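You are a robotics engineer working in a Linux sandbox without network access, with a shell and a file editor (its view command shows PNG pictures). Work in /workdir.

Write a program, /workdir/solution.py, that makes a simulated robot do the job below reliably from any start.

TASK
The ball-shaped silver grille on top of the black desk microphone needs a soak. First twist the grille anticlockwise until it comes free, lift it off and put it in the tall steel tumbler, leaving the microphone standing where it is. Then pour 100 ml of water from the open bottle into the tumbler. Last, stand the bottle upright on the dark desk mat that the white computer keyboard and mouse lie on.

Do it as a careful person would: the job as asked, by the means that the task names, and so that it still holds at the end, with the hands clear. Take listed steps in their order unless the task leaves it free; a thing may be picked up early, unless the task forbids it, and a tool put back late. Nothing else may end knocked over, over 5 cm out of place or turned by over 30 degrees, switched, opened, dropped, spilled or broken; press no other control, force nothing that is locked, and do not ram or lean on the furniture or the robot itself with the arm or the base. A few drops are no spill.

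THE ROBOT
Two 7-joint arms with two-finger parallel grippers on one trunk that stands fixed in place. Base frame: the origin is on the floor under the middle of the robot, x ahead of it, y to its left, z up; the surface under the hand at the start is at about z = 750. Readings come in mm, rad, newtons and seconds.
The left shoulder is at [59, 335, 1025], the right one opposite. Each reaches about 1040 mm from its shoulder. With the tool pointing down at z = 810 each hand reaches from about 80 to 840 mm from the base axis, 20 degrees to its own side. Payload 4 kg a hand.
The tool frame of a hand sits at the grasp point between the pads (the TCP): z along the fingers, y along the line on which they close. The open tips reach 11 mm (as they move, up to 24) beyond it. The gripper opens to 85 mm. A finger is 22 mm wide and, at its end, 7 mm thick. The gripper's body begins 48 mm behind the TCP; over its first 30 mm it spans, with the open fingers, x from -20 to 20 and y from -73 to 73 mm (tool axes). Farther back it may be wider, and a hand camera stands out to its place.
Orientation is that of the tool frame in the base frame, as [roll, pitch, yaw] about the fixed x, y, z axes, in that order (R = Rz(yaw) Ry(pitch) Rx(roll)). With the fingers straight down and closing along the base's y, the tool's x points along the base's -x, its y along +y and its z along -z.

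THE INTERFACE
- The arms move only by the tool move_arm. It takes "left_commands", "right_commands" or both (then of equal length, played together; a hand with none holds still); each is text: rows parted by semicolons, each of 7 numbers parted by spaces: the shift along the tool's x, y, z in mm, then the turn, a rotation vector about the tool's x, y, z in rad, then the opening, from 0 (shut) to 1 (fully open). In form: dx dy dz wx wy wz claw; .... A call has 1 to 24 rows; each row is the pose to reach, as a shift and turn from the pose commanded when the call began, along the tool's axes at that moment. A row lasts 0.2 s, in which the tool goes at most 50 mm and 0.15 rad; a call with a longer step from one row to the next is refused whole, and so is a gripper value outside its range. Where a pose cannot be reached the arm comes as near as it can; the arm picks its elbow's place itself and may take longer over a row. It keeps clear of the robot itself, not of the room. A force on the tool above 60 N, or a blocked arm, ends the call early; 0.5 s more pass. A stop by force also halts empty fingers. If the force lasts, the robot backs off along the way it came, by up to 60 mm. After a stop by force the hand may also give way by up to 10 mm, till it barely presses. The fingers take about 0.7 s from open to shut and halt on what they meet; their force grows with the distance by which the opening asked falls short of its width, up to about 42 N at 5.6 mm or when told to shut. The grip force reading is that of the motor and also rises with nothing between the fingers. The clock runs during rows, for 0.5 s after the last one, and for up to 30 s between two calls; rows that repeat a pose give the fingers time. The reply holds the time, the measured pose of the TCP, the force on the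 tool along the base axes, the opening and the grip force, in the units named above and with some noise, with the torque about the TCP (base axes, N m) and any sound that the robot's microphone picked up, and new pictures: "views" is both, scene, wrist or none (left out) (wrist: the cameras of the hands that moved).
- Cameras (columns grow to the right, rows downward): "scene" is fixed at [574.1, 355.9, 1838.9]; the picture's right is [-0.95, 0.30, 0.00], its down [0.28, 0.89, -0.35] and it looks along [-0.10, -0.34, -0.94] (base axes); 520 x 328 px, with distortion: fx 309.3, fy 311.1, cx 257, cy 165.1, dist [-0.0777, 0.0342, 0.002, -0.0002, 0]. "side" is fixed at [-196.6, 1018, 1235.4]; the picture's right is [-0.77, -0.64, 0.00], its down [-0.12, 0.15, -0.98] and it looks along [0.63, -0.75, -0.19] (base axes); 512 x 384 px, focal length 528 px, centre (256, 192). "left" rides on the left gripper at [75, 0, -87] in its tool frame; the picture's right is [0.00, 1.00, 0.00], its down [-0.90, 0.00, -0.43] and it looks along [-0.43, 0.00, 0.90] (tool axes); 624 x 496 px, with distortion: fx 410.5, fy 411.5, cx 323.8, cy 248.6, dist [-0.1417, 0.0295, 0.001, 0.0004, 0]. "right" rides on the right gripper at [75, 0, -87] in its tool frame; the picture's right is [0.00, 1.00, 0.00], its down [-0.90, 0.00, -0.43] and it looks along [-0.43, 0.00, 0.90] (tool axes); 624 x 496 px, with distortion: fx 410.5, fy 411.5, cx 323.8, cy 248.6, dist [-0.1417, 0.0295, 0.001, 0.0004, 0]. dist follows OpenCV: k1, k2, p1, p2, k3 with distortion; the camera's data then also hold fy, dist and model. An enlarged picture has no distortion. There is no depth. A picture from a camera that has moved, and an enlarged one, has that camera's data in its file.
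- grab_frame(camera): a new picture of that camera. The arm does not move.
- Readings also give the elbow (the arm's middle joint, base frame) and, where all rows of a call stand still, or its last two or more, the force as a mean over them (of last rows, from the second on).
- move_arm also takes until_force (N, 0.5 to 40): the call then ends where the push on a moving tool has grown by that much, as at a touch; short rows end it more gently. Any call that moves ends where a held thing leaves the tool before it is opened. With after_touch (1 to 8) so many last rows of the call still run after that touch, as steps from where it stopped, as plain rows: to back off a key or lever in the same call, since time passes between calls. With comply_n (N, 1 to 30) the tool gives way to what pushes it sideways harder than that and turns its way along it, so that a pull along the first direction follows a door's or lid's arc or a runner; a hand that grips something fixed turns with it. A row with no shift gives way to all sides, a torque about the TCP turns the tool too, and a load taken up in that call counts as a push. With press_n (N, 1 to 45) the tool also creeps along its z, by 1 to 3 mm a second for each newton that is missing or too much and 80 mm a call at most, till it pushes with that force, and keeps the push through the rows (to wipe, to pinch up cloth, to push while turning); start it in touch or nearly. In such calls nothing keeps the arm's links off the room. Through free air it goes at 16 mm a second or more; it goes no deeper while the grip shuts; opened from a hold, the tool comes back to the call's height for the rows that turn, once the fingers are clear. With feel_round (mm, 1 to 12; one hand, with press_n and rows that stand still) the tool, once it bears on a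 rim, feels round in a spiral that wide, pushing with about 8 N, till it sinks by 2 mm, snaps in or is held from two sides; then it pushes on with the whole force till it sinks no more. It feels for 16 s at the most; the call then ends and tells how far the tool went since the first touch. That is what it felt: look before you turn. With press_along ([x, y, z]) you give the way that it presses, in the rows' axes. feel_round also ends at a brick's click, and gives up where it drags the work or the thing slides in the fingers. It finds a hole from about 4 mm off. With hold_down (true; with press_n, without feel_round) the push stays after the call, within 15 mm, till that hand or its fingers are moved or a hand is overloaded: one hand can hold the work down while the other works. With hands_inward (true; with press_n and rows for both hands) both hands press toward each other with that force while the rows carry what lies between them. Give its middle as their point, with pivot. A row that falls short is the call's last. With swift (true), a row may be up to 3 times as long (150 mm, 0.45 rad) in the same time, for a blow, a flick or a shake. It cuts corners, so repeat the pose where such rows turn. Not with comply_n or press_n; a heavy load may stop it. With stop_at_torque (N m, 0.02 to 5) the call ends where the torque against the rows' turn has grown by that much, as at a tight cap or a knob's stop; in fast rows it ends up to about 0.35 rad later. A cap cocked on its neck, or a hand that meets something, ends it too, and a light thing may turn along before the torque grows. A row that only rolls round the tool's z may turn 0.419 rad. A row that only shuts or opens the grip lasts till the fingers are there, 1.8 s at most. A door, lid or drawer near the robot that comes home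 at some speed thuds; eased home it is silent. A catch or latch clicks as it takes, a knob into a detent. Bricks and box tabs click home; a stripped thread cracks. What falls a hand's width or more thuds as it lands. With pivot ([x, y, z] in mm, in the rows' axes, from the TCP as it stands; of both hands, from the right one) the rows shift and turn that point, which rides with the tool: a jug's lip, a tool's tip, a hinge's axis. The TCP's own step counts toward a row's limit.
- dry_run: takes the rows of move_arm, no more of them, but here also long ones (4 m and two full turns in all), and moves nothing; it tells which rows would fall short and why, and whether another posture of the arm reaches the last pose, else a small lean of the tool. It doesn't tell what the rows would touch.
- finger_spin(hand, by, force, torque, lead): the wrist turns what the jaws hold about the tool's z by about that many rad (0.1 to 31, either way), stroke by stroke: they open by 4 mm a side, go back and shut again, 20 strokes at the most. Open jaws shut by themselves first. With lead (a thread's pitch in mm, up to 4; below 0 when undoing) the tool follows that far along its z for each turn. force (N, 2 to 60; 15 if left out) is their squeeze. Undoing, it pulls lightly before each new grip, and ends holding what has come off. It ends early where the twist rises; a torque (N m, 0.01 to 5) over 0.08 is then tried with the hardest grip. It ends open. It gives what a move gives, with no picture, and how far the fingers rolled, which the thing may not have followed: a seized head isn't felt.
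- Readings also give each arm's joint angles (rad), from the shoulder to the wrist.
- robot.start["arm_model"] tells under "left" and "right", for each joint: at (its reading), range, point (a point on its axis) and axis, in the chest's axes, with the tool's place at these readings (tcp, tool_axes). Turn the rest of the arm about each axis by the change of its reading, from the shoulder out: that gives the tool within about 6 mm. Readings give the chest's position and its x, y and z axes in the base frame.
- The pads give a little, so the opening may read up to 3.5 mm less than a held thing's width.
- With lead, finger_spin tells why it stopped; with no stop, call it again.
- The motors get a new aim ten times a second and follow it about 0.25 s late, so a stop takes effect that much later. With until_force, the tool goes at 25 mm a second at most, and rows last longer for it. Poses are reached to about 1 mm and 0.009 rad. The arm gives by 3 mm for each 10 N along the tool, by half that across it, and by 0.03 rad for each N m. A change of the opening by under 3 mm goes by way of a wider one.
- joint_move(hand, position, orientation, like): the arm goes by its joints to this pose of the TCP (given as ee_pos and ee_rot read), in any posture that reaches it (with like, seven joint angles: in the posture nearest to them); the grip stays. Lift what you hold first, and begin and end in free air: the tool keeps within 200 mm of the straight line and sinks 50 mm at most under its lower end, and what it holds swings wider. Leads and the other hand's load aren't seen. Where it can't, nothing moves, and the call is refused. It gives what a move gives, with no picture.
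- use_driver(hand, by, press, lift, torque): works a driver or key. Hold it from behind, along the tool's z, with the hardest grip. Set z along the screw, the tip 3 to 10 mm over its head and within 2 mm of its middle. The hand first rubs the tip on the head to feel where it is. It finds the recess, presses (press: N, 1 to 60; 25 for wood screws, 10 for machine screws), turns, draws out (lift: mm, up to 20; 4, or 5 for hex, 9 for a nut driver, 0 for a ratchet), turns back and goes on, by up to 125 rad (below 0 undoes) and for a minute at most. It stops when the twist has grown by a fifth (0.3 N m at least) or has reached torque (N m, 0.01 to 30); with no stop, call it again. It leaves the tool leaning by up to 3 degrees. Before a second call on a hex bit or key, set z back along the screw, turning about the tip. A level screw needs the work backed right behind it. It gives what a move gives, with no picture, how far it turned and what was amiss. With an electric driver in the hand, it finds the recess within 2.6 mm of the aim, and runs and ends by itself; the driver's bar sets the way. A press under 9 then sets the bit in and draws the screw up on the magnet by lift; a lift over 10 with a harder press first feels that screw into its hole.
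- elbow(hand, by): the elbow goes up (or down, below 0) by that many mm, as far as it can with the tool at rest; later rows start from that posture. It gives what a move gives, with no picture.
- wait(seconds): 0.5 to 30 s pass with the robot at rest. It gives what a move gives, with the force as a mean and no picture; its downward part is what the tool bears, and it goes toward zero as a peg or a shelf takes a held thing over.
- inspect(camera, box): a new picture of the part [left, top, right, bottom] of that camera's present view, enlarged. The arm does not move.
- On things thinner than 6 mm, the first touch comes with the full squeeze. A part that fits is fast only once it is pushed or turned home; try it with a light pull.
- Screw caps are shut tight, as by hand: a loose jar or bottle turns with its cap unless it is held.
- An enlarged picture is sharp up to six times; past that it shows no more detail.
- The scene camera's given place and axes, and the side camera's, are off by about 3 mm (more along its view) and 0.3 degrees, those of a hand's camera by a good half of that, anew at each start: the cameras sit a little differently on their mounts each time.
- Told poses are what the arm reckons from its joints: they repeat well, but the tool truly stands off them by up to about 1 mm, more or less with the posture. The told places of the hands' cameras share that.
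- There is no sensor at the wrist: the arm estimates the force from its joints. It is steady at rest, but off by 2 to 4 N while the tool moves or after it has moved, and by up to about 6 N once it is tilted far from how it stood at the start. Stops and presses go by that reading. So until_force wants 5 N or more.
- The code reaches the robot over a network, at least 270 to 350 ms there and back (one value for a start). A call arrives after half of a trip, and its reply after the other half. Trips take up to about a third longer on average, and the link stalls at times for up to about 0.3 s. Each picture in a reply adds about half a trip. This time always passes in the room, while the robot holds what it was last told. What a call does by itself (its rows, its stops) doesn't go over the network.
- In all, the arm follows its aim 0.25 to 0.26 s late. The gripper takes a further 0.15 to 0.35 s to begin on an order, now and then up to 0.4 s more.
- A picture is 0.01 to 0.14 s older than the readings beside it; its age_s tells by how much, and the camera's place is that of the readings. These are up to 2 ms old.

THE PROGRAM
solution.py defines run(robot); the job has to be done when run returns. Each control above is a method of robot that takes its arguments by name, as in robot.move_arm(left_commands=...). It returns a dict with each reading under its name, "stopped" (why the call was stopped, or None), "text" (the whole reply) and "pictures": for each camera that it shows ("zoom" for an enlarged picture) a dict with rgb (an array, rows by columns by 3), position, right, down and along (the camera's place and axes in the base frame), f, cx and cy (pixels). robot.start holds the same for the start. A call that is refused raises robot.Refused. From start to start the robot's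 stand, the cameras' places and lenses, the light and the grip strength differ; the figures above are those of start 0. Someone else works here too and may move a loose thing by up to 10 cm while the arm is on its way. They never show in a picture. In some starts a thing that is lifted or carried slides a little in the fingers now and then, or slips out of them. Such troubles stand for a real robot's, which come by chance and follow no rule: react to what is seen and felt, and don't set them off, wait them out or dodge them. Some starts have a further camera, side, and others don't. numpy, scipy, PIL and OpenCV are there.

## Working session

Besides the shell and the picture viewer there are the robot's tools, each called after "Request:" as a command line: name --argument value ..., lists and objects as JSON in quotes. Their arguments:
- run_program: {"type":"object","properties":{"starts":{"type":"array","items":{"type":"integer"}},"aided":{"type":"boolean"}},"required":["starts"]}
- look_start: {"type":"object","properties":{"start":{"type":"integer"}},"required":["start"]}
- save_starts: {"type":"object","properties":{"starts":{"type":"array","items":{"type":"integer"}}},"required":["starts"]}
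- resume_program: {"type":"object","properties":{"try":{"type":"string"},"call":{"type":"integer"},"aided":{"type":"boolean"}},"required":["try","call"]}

Start 0 reads:
t: 0.0
left_ee_pos: [387.5, 248.3, 1154.2]
left_ee_rot: [3.138, 0.002, 3.14]
left_wrist_force: [0.0, 0.0, 0.0]
left_ft_torque: [0.0, 0.0, 0.0]
left_opening: 85.1
left_grasp_force: 0.0
left_joint angles: [-0.166, 0.075, -0.449, 1.443, 0.035, 1.63, 2.862]
left_elbow: [87.0, 341.1, 1444.8]
right_ee_pos: [359.3, -111.7, 1172.9]
right_ee_rot: [-3.142, 0.0, -3.141]
right_wrist_force: [0.0, 0.0, 0.0]
right_ft_torque: [0.0, 0.0, 0.0]
right_opening: 85.1
right_grasp_force: 0.0
right_joint angles: [0.6, 0.141, -0.031, 1.299, 0.005, 1.702, 2.51]
right_elbow: [112.2, -301.1, 1441.2]
chest position: [-0.2, -0.1, 1024.8]
chest axes: [[1.0, -0.0002, 0.0], [0.0002, 1.0, 0.0], [0.0, 0.0, 1.0]]
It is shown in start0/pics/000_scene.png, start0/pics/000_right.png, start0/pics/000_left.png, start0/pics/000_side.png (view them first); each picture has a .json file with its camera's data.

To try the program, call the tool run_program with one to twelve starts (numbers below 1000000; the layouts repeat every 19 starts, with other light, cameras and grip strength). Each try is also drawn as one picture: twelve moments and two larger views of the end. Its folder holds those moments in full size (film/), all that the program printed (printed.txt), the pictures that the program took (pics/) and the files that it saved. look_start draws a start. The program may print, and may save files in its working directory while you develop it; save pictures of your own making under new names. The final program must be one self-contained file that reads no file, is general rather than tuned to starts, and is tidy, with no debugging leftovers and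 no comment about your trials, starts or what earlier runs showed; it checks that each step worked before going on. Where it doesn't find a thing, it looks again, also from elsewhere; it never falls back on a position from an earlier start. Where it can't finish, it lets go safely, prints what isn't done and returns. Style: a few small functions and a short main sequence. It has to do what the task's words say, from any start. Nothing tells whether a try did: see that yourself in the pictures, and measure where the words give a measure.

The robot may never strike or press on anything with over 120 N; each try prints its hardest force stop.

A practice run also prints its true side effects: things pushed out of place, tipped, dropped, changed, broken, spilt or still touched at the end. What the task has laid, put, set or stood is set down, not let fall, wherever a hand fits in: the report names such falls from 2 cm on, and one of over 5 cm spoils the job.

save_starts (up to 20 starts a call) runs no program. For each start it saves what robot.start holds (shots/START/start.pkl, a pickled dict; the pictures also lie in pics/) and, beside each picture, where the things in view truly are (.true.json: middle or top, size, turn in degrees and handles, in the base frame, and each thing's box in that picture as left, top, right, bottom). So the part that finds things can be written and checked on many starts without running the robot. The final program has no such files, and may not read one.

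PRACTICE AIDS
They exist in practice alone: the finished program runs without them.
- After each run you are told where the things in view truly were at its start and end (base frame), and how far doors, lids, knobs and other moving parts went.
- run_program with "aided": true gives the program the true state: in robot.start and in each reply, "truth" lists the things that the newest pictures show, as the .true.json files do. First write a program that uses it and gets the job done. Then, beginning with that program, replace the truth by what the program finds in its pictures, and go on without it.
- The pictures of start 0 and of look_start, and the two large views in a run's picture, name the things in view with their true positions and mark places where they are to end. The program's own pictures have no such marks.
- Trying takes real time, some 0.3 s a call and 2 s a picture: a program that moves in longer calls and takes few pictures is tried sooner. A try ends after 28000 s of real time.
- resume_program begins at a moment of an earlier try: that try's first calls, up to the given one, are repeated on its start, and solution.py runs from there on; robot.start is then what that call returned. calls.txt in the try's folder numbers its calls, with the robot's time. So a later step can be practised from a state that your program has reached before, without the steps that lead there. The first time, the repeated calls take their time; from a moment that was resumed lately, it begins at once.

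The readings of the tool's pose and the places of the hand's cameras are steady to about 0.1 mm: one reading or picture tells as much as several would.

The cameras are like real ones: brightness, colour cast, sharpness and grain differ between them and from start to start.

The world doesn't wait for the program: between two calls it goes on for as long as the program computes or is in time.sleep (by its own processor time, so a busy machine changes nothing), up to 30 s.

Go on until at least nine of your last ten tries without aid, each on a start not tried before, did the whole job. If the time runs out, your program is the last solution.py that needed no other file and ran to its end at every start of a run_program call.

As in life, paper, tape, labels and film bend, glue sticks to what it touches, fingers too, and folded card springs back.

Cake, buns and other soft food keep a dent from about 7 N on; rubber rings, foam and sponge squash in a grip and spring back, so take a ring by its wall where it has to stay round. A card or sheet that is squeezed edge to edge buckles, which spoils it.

```bash
cd /workdir; ls -laR . | head -50; cat start0/pics/*.json; nproc; python3 -V
```

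```text
.:
total 16
drwxr-xr-x  4 agent agent 4096 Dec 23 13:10 .
drwxr-xr-x 22 root  root  4096 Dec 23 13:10 ..
drwxr-xr-x  2 agent agent 4096 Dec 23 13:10 pics
drwxr-xr-x  3 agent agent 4096 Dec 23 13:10 start0

./pics:
total 8
drwxr-xr-x 2 agent agent 4096 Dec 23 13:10 .
drwxr-xr-x 4 agent agent 4096 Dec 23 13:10 ..

./start0:
total 12
drwxr-xr-x 3 agent agent 4096 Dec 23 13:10 .
drwxr-xr-x 4 agent agent 4096 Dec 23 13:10 ..
drwxr-xr-x 2 agent agent 4096 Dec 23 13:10 pics

./start0/pics:
total 1396
drwxr-xr-x 2 agent agent   4096 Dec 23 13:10 .
drwxr-xr-x 3 agent agent   4096 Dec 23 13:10 ..
-rw-r--r-- 1 agent agent    269 Jan  1  1970 000_left.json
-rw-r--r-- 1 agent agent 360974 Jan  1  1970 000_left.png
-rw-r--r-- 1 agent agent    273 Jan  1  1970 000_right.json
-rw-r--r-- 1 agent agent 413260 Jan  1  1970 000_right.png
-rw-r--r-- 1 agent agent    273 Jan  1  1970 000_scene.json
-rw-r--r-- 1 agent agent 285642 Jan  1  1970 000_scene.png
-rw-r--r-- 1 agent agent    199 Jan  1  1970 000_side.json
-rw-r--r-- 1 agent agent 338597 Jan  1  1970 000_side.png
{"position": [312.1, 248.0, 1240.8], "right": [0.0008, 1.0, 0.003], "down": [0.9021, -0.0021, 0.4315], "along": [0.4316, 0.0023, -0.9021], "f": 410.5, "cx": 323.8, "cy": 248.6, "fy": 411.5, "dist": [-0.1417, 0.0295, 0.001, 0.0004, 0], "model": "radial", "age_s": 0.101}{"position": [283.8, -111.9, 1259.9], "right": [-0.0002, 1.0, -0.0009], "down": [0.9029, 0.0005, 0.4299], "along": [0.4299, -0.0007, -0.9029], "f": 410.5, "cx": 323.8, "cy": 248.6, "fy": 411.5, "dist": [-0.1417, 0.0295, 0.001, 0.0004, 0], "model": "radial", "age_s": 0.097}{"position": [574.1, 355.9, 1838.9], "right": [-0.9548, 0.2972, 0.0], "down": [0.2783, 0.894, -0.3511], "along": [-0.1043, -0.3352, -0.9363], "f": 309.3, "cx": 257.0, "cy": 165.1, "fy":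 311.1, "dist": [-0.0777, 0.0342, 0.002, -0.0002, 0], "model": "radial", "age_s": 0.096}{"position": [-196.6, 1018.0, 1235.4], "right": [-0.7687, -0.6396, 0.0], "down": [-0.1247, 0.1498, -0.9808], "along": [0.6274, -0.7539, -0.1949], "f": 527.5, "cx": 256.0, "cy": 192.0, "age_s": 0.112}2
Python 3.13.15
```

View /workdir/start0/pics/000_scene.png

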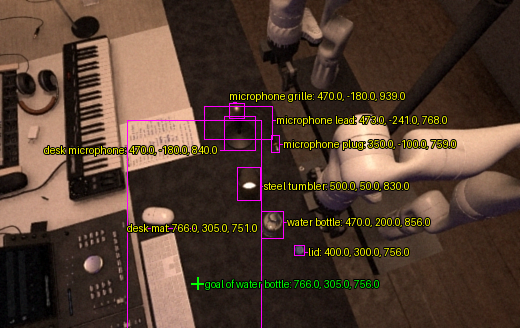

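View /workdir/start0/pics/000_right.png

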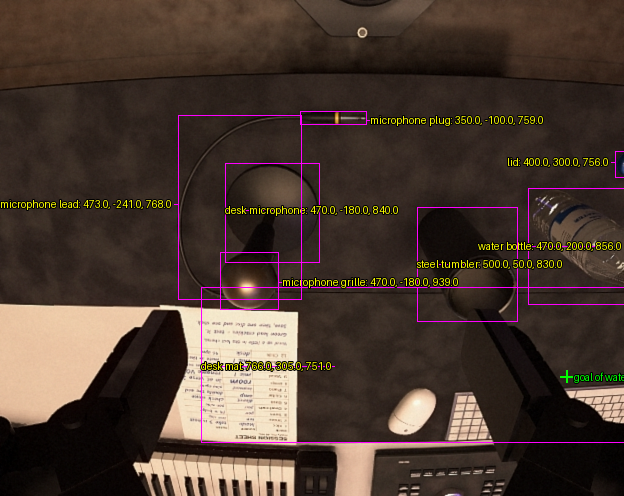

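View /workdir/start0/pics/000_left.png

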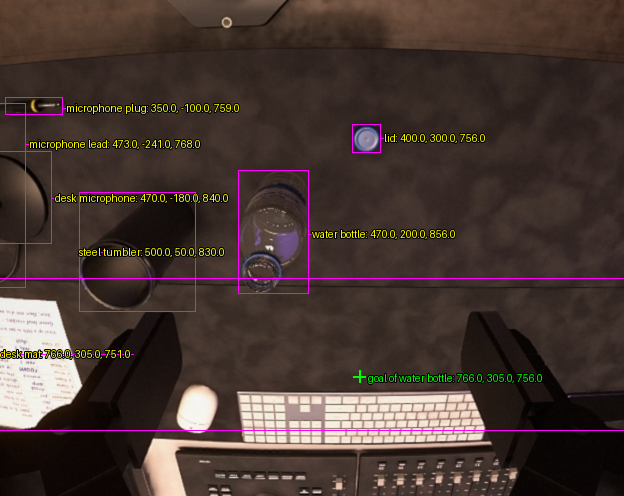

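View /workdir/start0/pics/000_side.png

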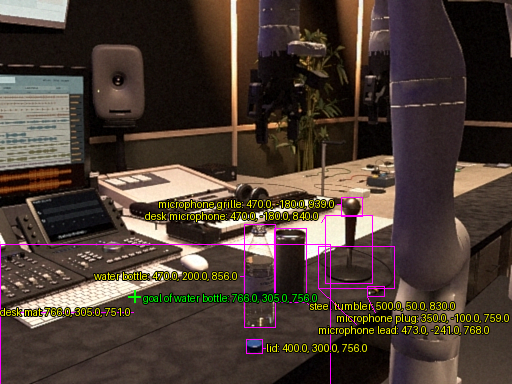

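Request:
save_starts --starts '[0,1,2,3,4,5,6,7,8,9,10,11,12,13,14,15,16,17,18,19]'

```text
shots/0: start.pkl, pics/000_scene.true.json, pics/000_right.true.json, pics/000_left.true.json, pics/000_side.true.json
shots/1: start.pkl, pics/000_scene.true.json, pics/000_right.true.json, pics/000_left.true.json, pics/000_side.true.json
shots/2: start.pkl, pics/000_scene.true.json, pics/000_right.true.json, pics/000_left.true.json, pics/000_side.true.json
shots/3: start.pkl, pics/000_scene.true.json, pics/000_right.true.json, pics/000_left.true.json, pics/000_side.true.json
shots/4: start.pkl, pics/000_scene.true.json, pics/000_right.true.json, pics/000_left.true.json, pics/000_side.true.json
shots/5: start.pkl, pics/000_scene.true.json, pics/000_right.true.json, pics/000_left.true.json, pics/000_side.true.json
shots/6: start.pkl, pics/000_scene.true.json, pics/000_right.true.json, pics/000_left.true.json, pics/000_side.true.json
shots/7: start.pkl, pics/000_scene.true.json, pics/000_right.true.json, pics/000_left.true.json, pics/000_side.true.json
shots/8: start.pkl, pics/000_scene.true.json, pics/000_right.true.json, pics/000_left.true.json, pics/000_side.true.json
shots/9: start.pkl, pics/000_scene.true.json, pics/000_right.true.json, pics/000_left.true.json, pics/000_side.true.json
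shots/10: start.pkl, pics/000_scene.true.json, pics/000_right.true.json, pics/000_left.true.json, pics/000_side.true.json
shots/11: start.pkl, pics/000_scene.true.json, pics/000_right.true.json, pics/000_left.true.json, pics/000_side.true.json
shots/12: start.pkl, pics/000_scene.true.json, pics/000_right.true.json, pics/000_left.true.json, pics/000_side.true.json
shots/13: start.pkl, pics/000_scene.true.json, pics/000_right.true.json, pics/000_left.true.json, pics/000_side.true.json
shots/14: start.pkl, pics/000_scene.true.json, pics/000_right.true.json, pics/000_left.true.json, pics/000_side.true.json
shots/15: start.pkl, pics/000_scene.true.json, pics/000_right.true.json, pics/000_left.true.json, pics/000_side.true.json
shots/16: start.pkl, pics/000_scene.true.json, pics/000_right.true.json, pics/000_left.true.json, pics/000_side.true.json
shots/17: start.pkl, pics/000_scene.true.json, pics/000_right.true.json, pics/000_left.true.json, pics/000_side.true.json
shots/18: start.pkl, pics/000_scene.true.json, pics/000_right.true.json, pics/000_left.true.json, pics/000_side.true.json
shots/19: start.pkl, pics/000_scene.true.json, pics/000_right.true.json, pics/000_left.true.json, pics/000_side.true.json
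```

```bash
cd /workdir; ls shots/0 shots/0/pics; cat shots/0/pics/000_scene.true.json; echo; cat shots/1/pics/000_scene.true.json; python3 -c "
import pickle
s=pickle.load(open('shots/0/start.pkl','rb'))
for k,v in s.items():
    if k!='pictures': print(k,v)
for k,v in s['pictures'].items():
    print(k,{a:(b if a!='rgb' else b.shape) for a,b in v.items()})
"
```

```text
shots/0:
pics
start.pkl

shots/0/pics:
000_left.json
000_left.png
000_left.true.json
000_right.json
000_right.png
000_right.true.json
000_scene.json
000_scene.png
000_scene.true.json
000_side.json
000_side.png
000_side.true.json
{"time_s": 0.0, "things": [{"name": "desk microphone", "centre": [470.0, -180.0, 840.0], "size": [124.0, 124.0, 180.0], "yaw": -90.0, "tilt": 0, "foot_top_z": [750.0, 930.0], "box": [224, 116, 255, 150]}, {"name": "water bottle", "centre": [470.0, 200.0, 856.0], "size": [64.0, 64.0, 213.0], "yaw": -90.0, "tilt": 0, "foot_top_z": [750.0, 963.0], "box": [261, 211, 283, 238]}, {"name": "steel tumbler", "centre": [500.0, 50.0, 830.0], "size": [74.0, 72.0, 160.0], "yaw": -90.0, "tilt": 0, "foot_top_z": [750.0, 910.0], "box": [237, 167, 260, 200]}, {"name": "desk mat", "centre": [766.0, 305.0, 751.0], "size": [1200.0, 326.0, 3.0], "yaw": -91.0, "tilt": 0, "foot_top_z": [750.0, 753.0], "box": [127, 120, 261, 337]}, {"name": "microphone grille", "centre": [470.0, -180.0, 939.0], "size": [51.0, 51.0, 45.0], "yaw": -90.0, "tilt": 0, "foot_top_z": [916.0, 961.0], "box": [229, 103, 244, 118]}, {"name": "lid", "centre": [400.0, 300.0, 756.0], "size": [32.0, 32.0, 13.0], "yaw": -90.0, "tilt": 0, "foot_top_z": [750.0, 763.0], "box": [294, 245, 304, 255]}, {"name": "microphone plug", "centre": [350.0, -100.0, 759.0], "size": [14.0, 14.0, 78.0], "yaw": 0.0, "tilt": 94, "foot_top_z": [749.0, 769.0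], "box": [271, 135, 279, 152]}, {"name": "microphone lead", "centre": [473.0, -241.0, 768.0], "corners": [[586.0, -211.0, 764.0], [350.0, -138.0, 756.0], [369.0, -231.0, 761.0], [565.0, -280.0, 785.0]], "top_z": 785.0, "box": [204, 106, 272, 139]}]}
{"time_s": 0.0, "things": [{"name": "desk microphone", "centre": [520.0, -280.0, 840.0], "size": [124.0, 124.0, 180.0], "yaw": -90.0, "tilt": 0, "foot_top_z": [750.0, 930.0], "box": [247, 103, 283, 137]}, {"name": "water bottle", "centre": [520.0, 100.0, 856.0], "size": [64.0, 64.0, 213.0], "yaw": -90.0, "tilt": 0, "foot_top_z": [750.0, 963.0], "box": [258, 218, 281, 243]}, {"name": "steel tumbler", "centre": [550.0, -50.0, 830.0], "size": [74.0, 72.0, 160.0], "yaw": -90.0, "tilt": 0, "foot_top_z": [750.0, 910.0], "box": [244, 163, 271, 197]}, {"name": "desk mat", "centre": [816.0, 205.0, 751.0], "size": [1200.0, 326.0, 3.0], "yaw": -91.0, "tilt": 0, "foot_top_z": [750.0, 753.0], "box": [117, 91, 229, 338]}, {"name": "microphone grille", "centre": [520.0, -280.0, 939.0], "size": [51.0, 51.0, 45.0], "yaw": -90.0, "tilt": 0, "foot_top_z": [916.0, 961.0], "box": [257, 87, 275, 104]}, {"name": "lid", "centre": [450.0, 200.0, 756.0], "size": [32.0, 32.0, 13.0], "yaw": -90.0, "tilt": 0, "foot_top_z": [750.0, 763.0], "box": [287, 260, 298, 271]}, {"name": "microphone plug", "centre": [400.0, -200.0, 759.0], "size": [14.0, 14.0, 78.0], "yaw": 0.0, "tilt": 94, "foot_top_z": [749.0, 769.0], "box": [299, 130, 304, 151]}]}stopped None
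text t: 0.0
left_ee_pos: [387.5, 248.3, 1154.2]
left_ee_rot: [3.138, 0.002, 3.14]
left_wrist_force: [0.0, 0.0, 0.0]
left_ft_torque: [0.0, 0.0, 0.0]
left_opening: 85.1
left_grasp_force: 0.0
left_joint angles: [-0.166, 0.075, -0.449, 1.443, 0.035, 1.63, 2.862]
left_elbow: [87.0, 341.1, 1444.8]
right_ee_pos: [359.3, -111.7, 1172.9]
right_ee_rot: [-3.142, 0.0, -3.141]
right_wrist_force: [0.0, 0.0, 0.0]
right_ft_torque: [0.0, 0.0, 0.0]
right_opening: 85.1
right_grasp_force: 0.0
right_joint angles: [0.6, 0.141, -0.031, 1.299, 0.005, 1.702, 2.51]
right_elbow: [112.2, -301.1, 1441.2]
chest position: [-0.2, -0.1, 1024.8]
chest axes: [[1.0, -0.0002, 0.0], [0.0002, 1.0, 0.0], [0.0, 0.0, 1.0]]
t 0.0
left_ee_pos [387.5, 248.3, 1154.2]
left_ee_rot [3.138, 0.002, 3.14]
left_wrist_force [0.0, 0.0, 0.0]
left_ft_torque [0.0, 0.0, 0.0]
left_opening 85.1
left_grasp_force 0.0
left_joint angles [-0.166, 0.075, -0.449, 1.443, 0.035, 1.63, 2.862]
left_elbow [87.0, 341.1, 1444.8]
right_ee_pos [359.3, -111.7, 1172.9]
right_ee_rot [-3.142, 0.0, -3.141]
right_wrist_force [0.0, 0.0, 0.0]
right_ft_torque [0.0, 0.0, 0.0]
right_opening 85.1
right_grasp_force 0.0
right_joint angles [0.6, 0.141, -0.031, 1.299, 0.005, 1.702, 2.51]
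right_elbow [112.2, -301.1, 1441.2]
chest position [-0.2, -0.1, 1024.8]
chest axes [[1.0, -0.0002, 0.0], [0.0002, 1.0, 0.0], [0.0, 0.0, 1.0]]
arm_model {'left': {'at': [-0.16546, 0.07453, -0.44855, 1.44374, 0.0356, 1.63031, 2.86304], 'range': [[-3.05433, 3.05433], [-2.19911, 2.19911], [-3.05433, 3.05433], [0.03491, 2.53073], [-3.05433, 3.05433], [-2.04204, 2.04204], [-3.05433, 3.05433]], 'point': [[60.0, 330.0, -128.4], [59.1, 335.3, 0.0], [73.5, 344.2, 209.8], [87.2, 340.6, 419.8], [285.4, 277.0, 432.5], [386.9, 247.6, 438.8], [387.1, 247.9, 271.3]], 'axis': [[0.0, 0.0, -1.0], [-0.1646, 0.9864, 0.0], [0.0735, 0.0123, 0.9972], [0.2782, 0.96, -0.0323], [0.9593, -0.276, 0.0597], [0.2763, 0.9611, 0.0032], [0.0011, 0.003, -1.0]], 'slides': [False, False, False, False, False, False, False], 'tcp': [387.2, 248.3, 129.3], 'tool_axes': [[-1.0, 0.0013, -0.0011], [0.0013, 1.0, 0.003], [0.0011, 0.003, -1.0]]}, 'right': {'at': [0.60092, 0.1419, -0.03176, 1.29852, 0.00454, 1.70222, 2.50978], 'range': [[-3.05433, 3.05433], [-2.19911, 2.19911], [-3.05433, 3.05433], [0.03491, 2.53073], [-3.05433, 3.05433], [-2.04204, 2.04204], [-3.05433, 3.05433]], 'point': [[60.0, -330.0, -128.4], [63.0, -334.4, 0.0], [91.2, -322.9, 208.3], [112.0, -300.9, 416.6], [275.0, -173.7, 443.7], [359.7, -111.6, 457.5], [359.4, -111.5, 290.0]], 'axis': [[0.0, 0.0, 1.0], [-0.5654, 0.8248, 0.0], [-0.1167, -0.08, -0.9899], [-0.591, 0.8067, 0.0045], [-0.8002, -0.5855, -0.13], [-0.5905, 0.8071, -0.0001], [0.0007, 0.0007, 1.0]], 'slides': [False, False, False, False, False, False, False], 'tcp': [359.3, -111.6, 148.0], 'tool_axes': [[-1.0, 0.0002, 0.0007], [0.0002, 1.0, -0.0007], [-0.0007, -0.0007, -1.0]]}}
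scene {'position': array([ 574.1,  355.9, 1838.9]), 'right': array([-0.9548,  0.2972,  0.    ]), 'down': array([ 0.2783,  0.894 , -0.3511]), 'along': array([-0.1043, -0.3352, -0.9363]), 'f': 309.3, 'cx': 257.0, 'cy': 165.1, 'fy': 311.1, 'dist': array([-0.0777,  0.0342,  0.002 , -0.0002,  0.    ]), 'model': 'radial', 'age_s': 0.096, 'rgb': (328, 520, 3)}
right {'position': array([ 283.8, -111.9, 1259.9]), 'right': array([-2.e-04,  1.e+00, -9.e-04]), 'down': array([9.029e-01, 5.000e-04, 4.299e-01]), 'along': array([ 4.299e-01, -7.000e-04, -9.029e-01]), 'f': 410.5, 'cx': 323.8, 'cy': 248.6, 'fy': 411.5, 'dist': array([-0.1417,  0.0295,  0.001 ,  0.0004,  0.    ]), 'model': 'radial', 'age_s': 0.097, 'rgb': (496, 624, 3)}
left {'position': array([ 312.1,  248. , 1240.8]), 'right': array([8.e-04, 1.e+00, 3.e-03]), 'down': array([ 0.9021, -0.0021,  0.4315]), 'along': array([ 0.4316,  0.0023, -0.9021]), 'f': 410.5, 'cx': 323.8, 'cy': 248.6, 'fy': 411.5, 'dist': array([-0.1417,  0.0295,  0.001 ,  0.0004,  0.    ]), 'model': 'radial', 'age_s': 0.101, 'rgb': (496, 624, 3)}
side {'position': array([-196.6, 1018. , 1235.4]), 'right': array([-0.7687, -0.6396,  0.    ]), 'down': array([-0.1247,  0.1498, -0.9808]), 'along': array([ 0.6274, -0.7539, -0.1949]), 'f': 527.5, 'cx': 256.0, 'cy': 192.0, 'age_s': 0.112, 'rgb': (384, 512, 3)}
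```

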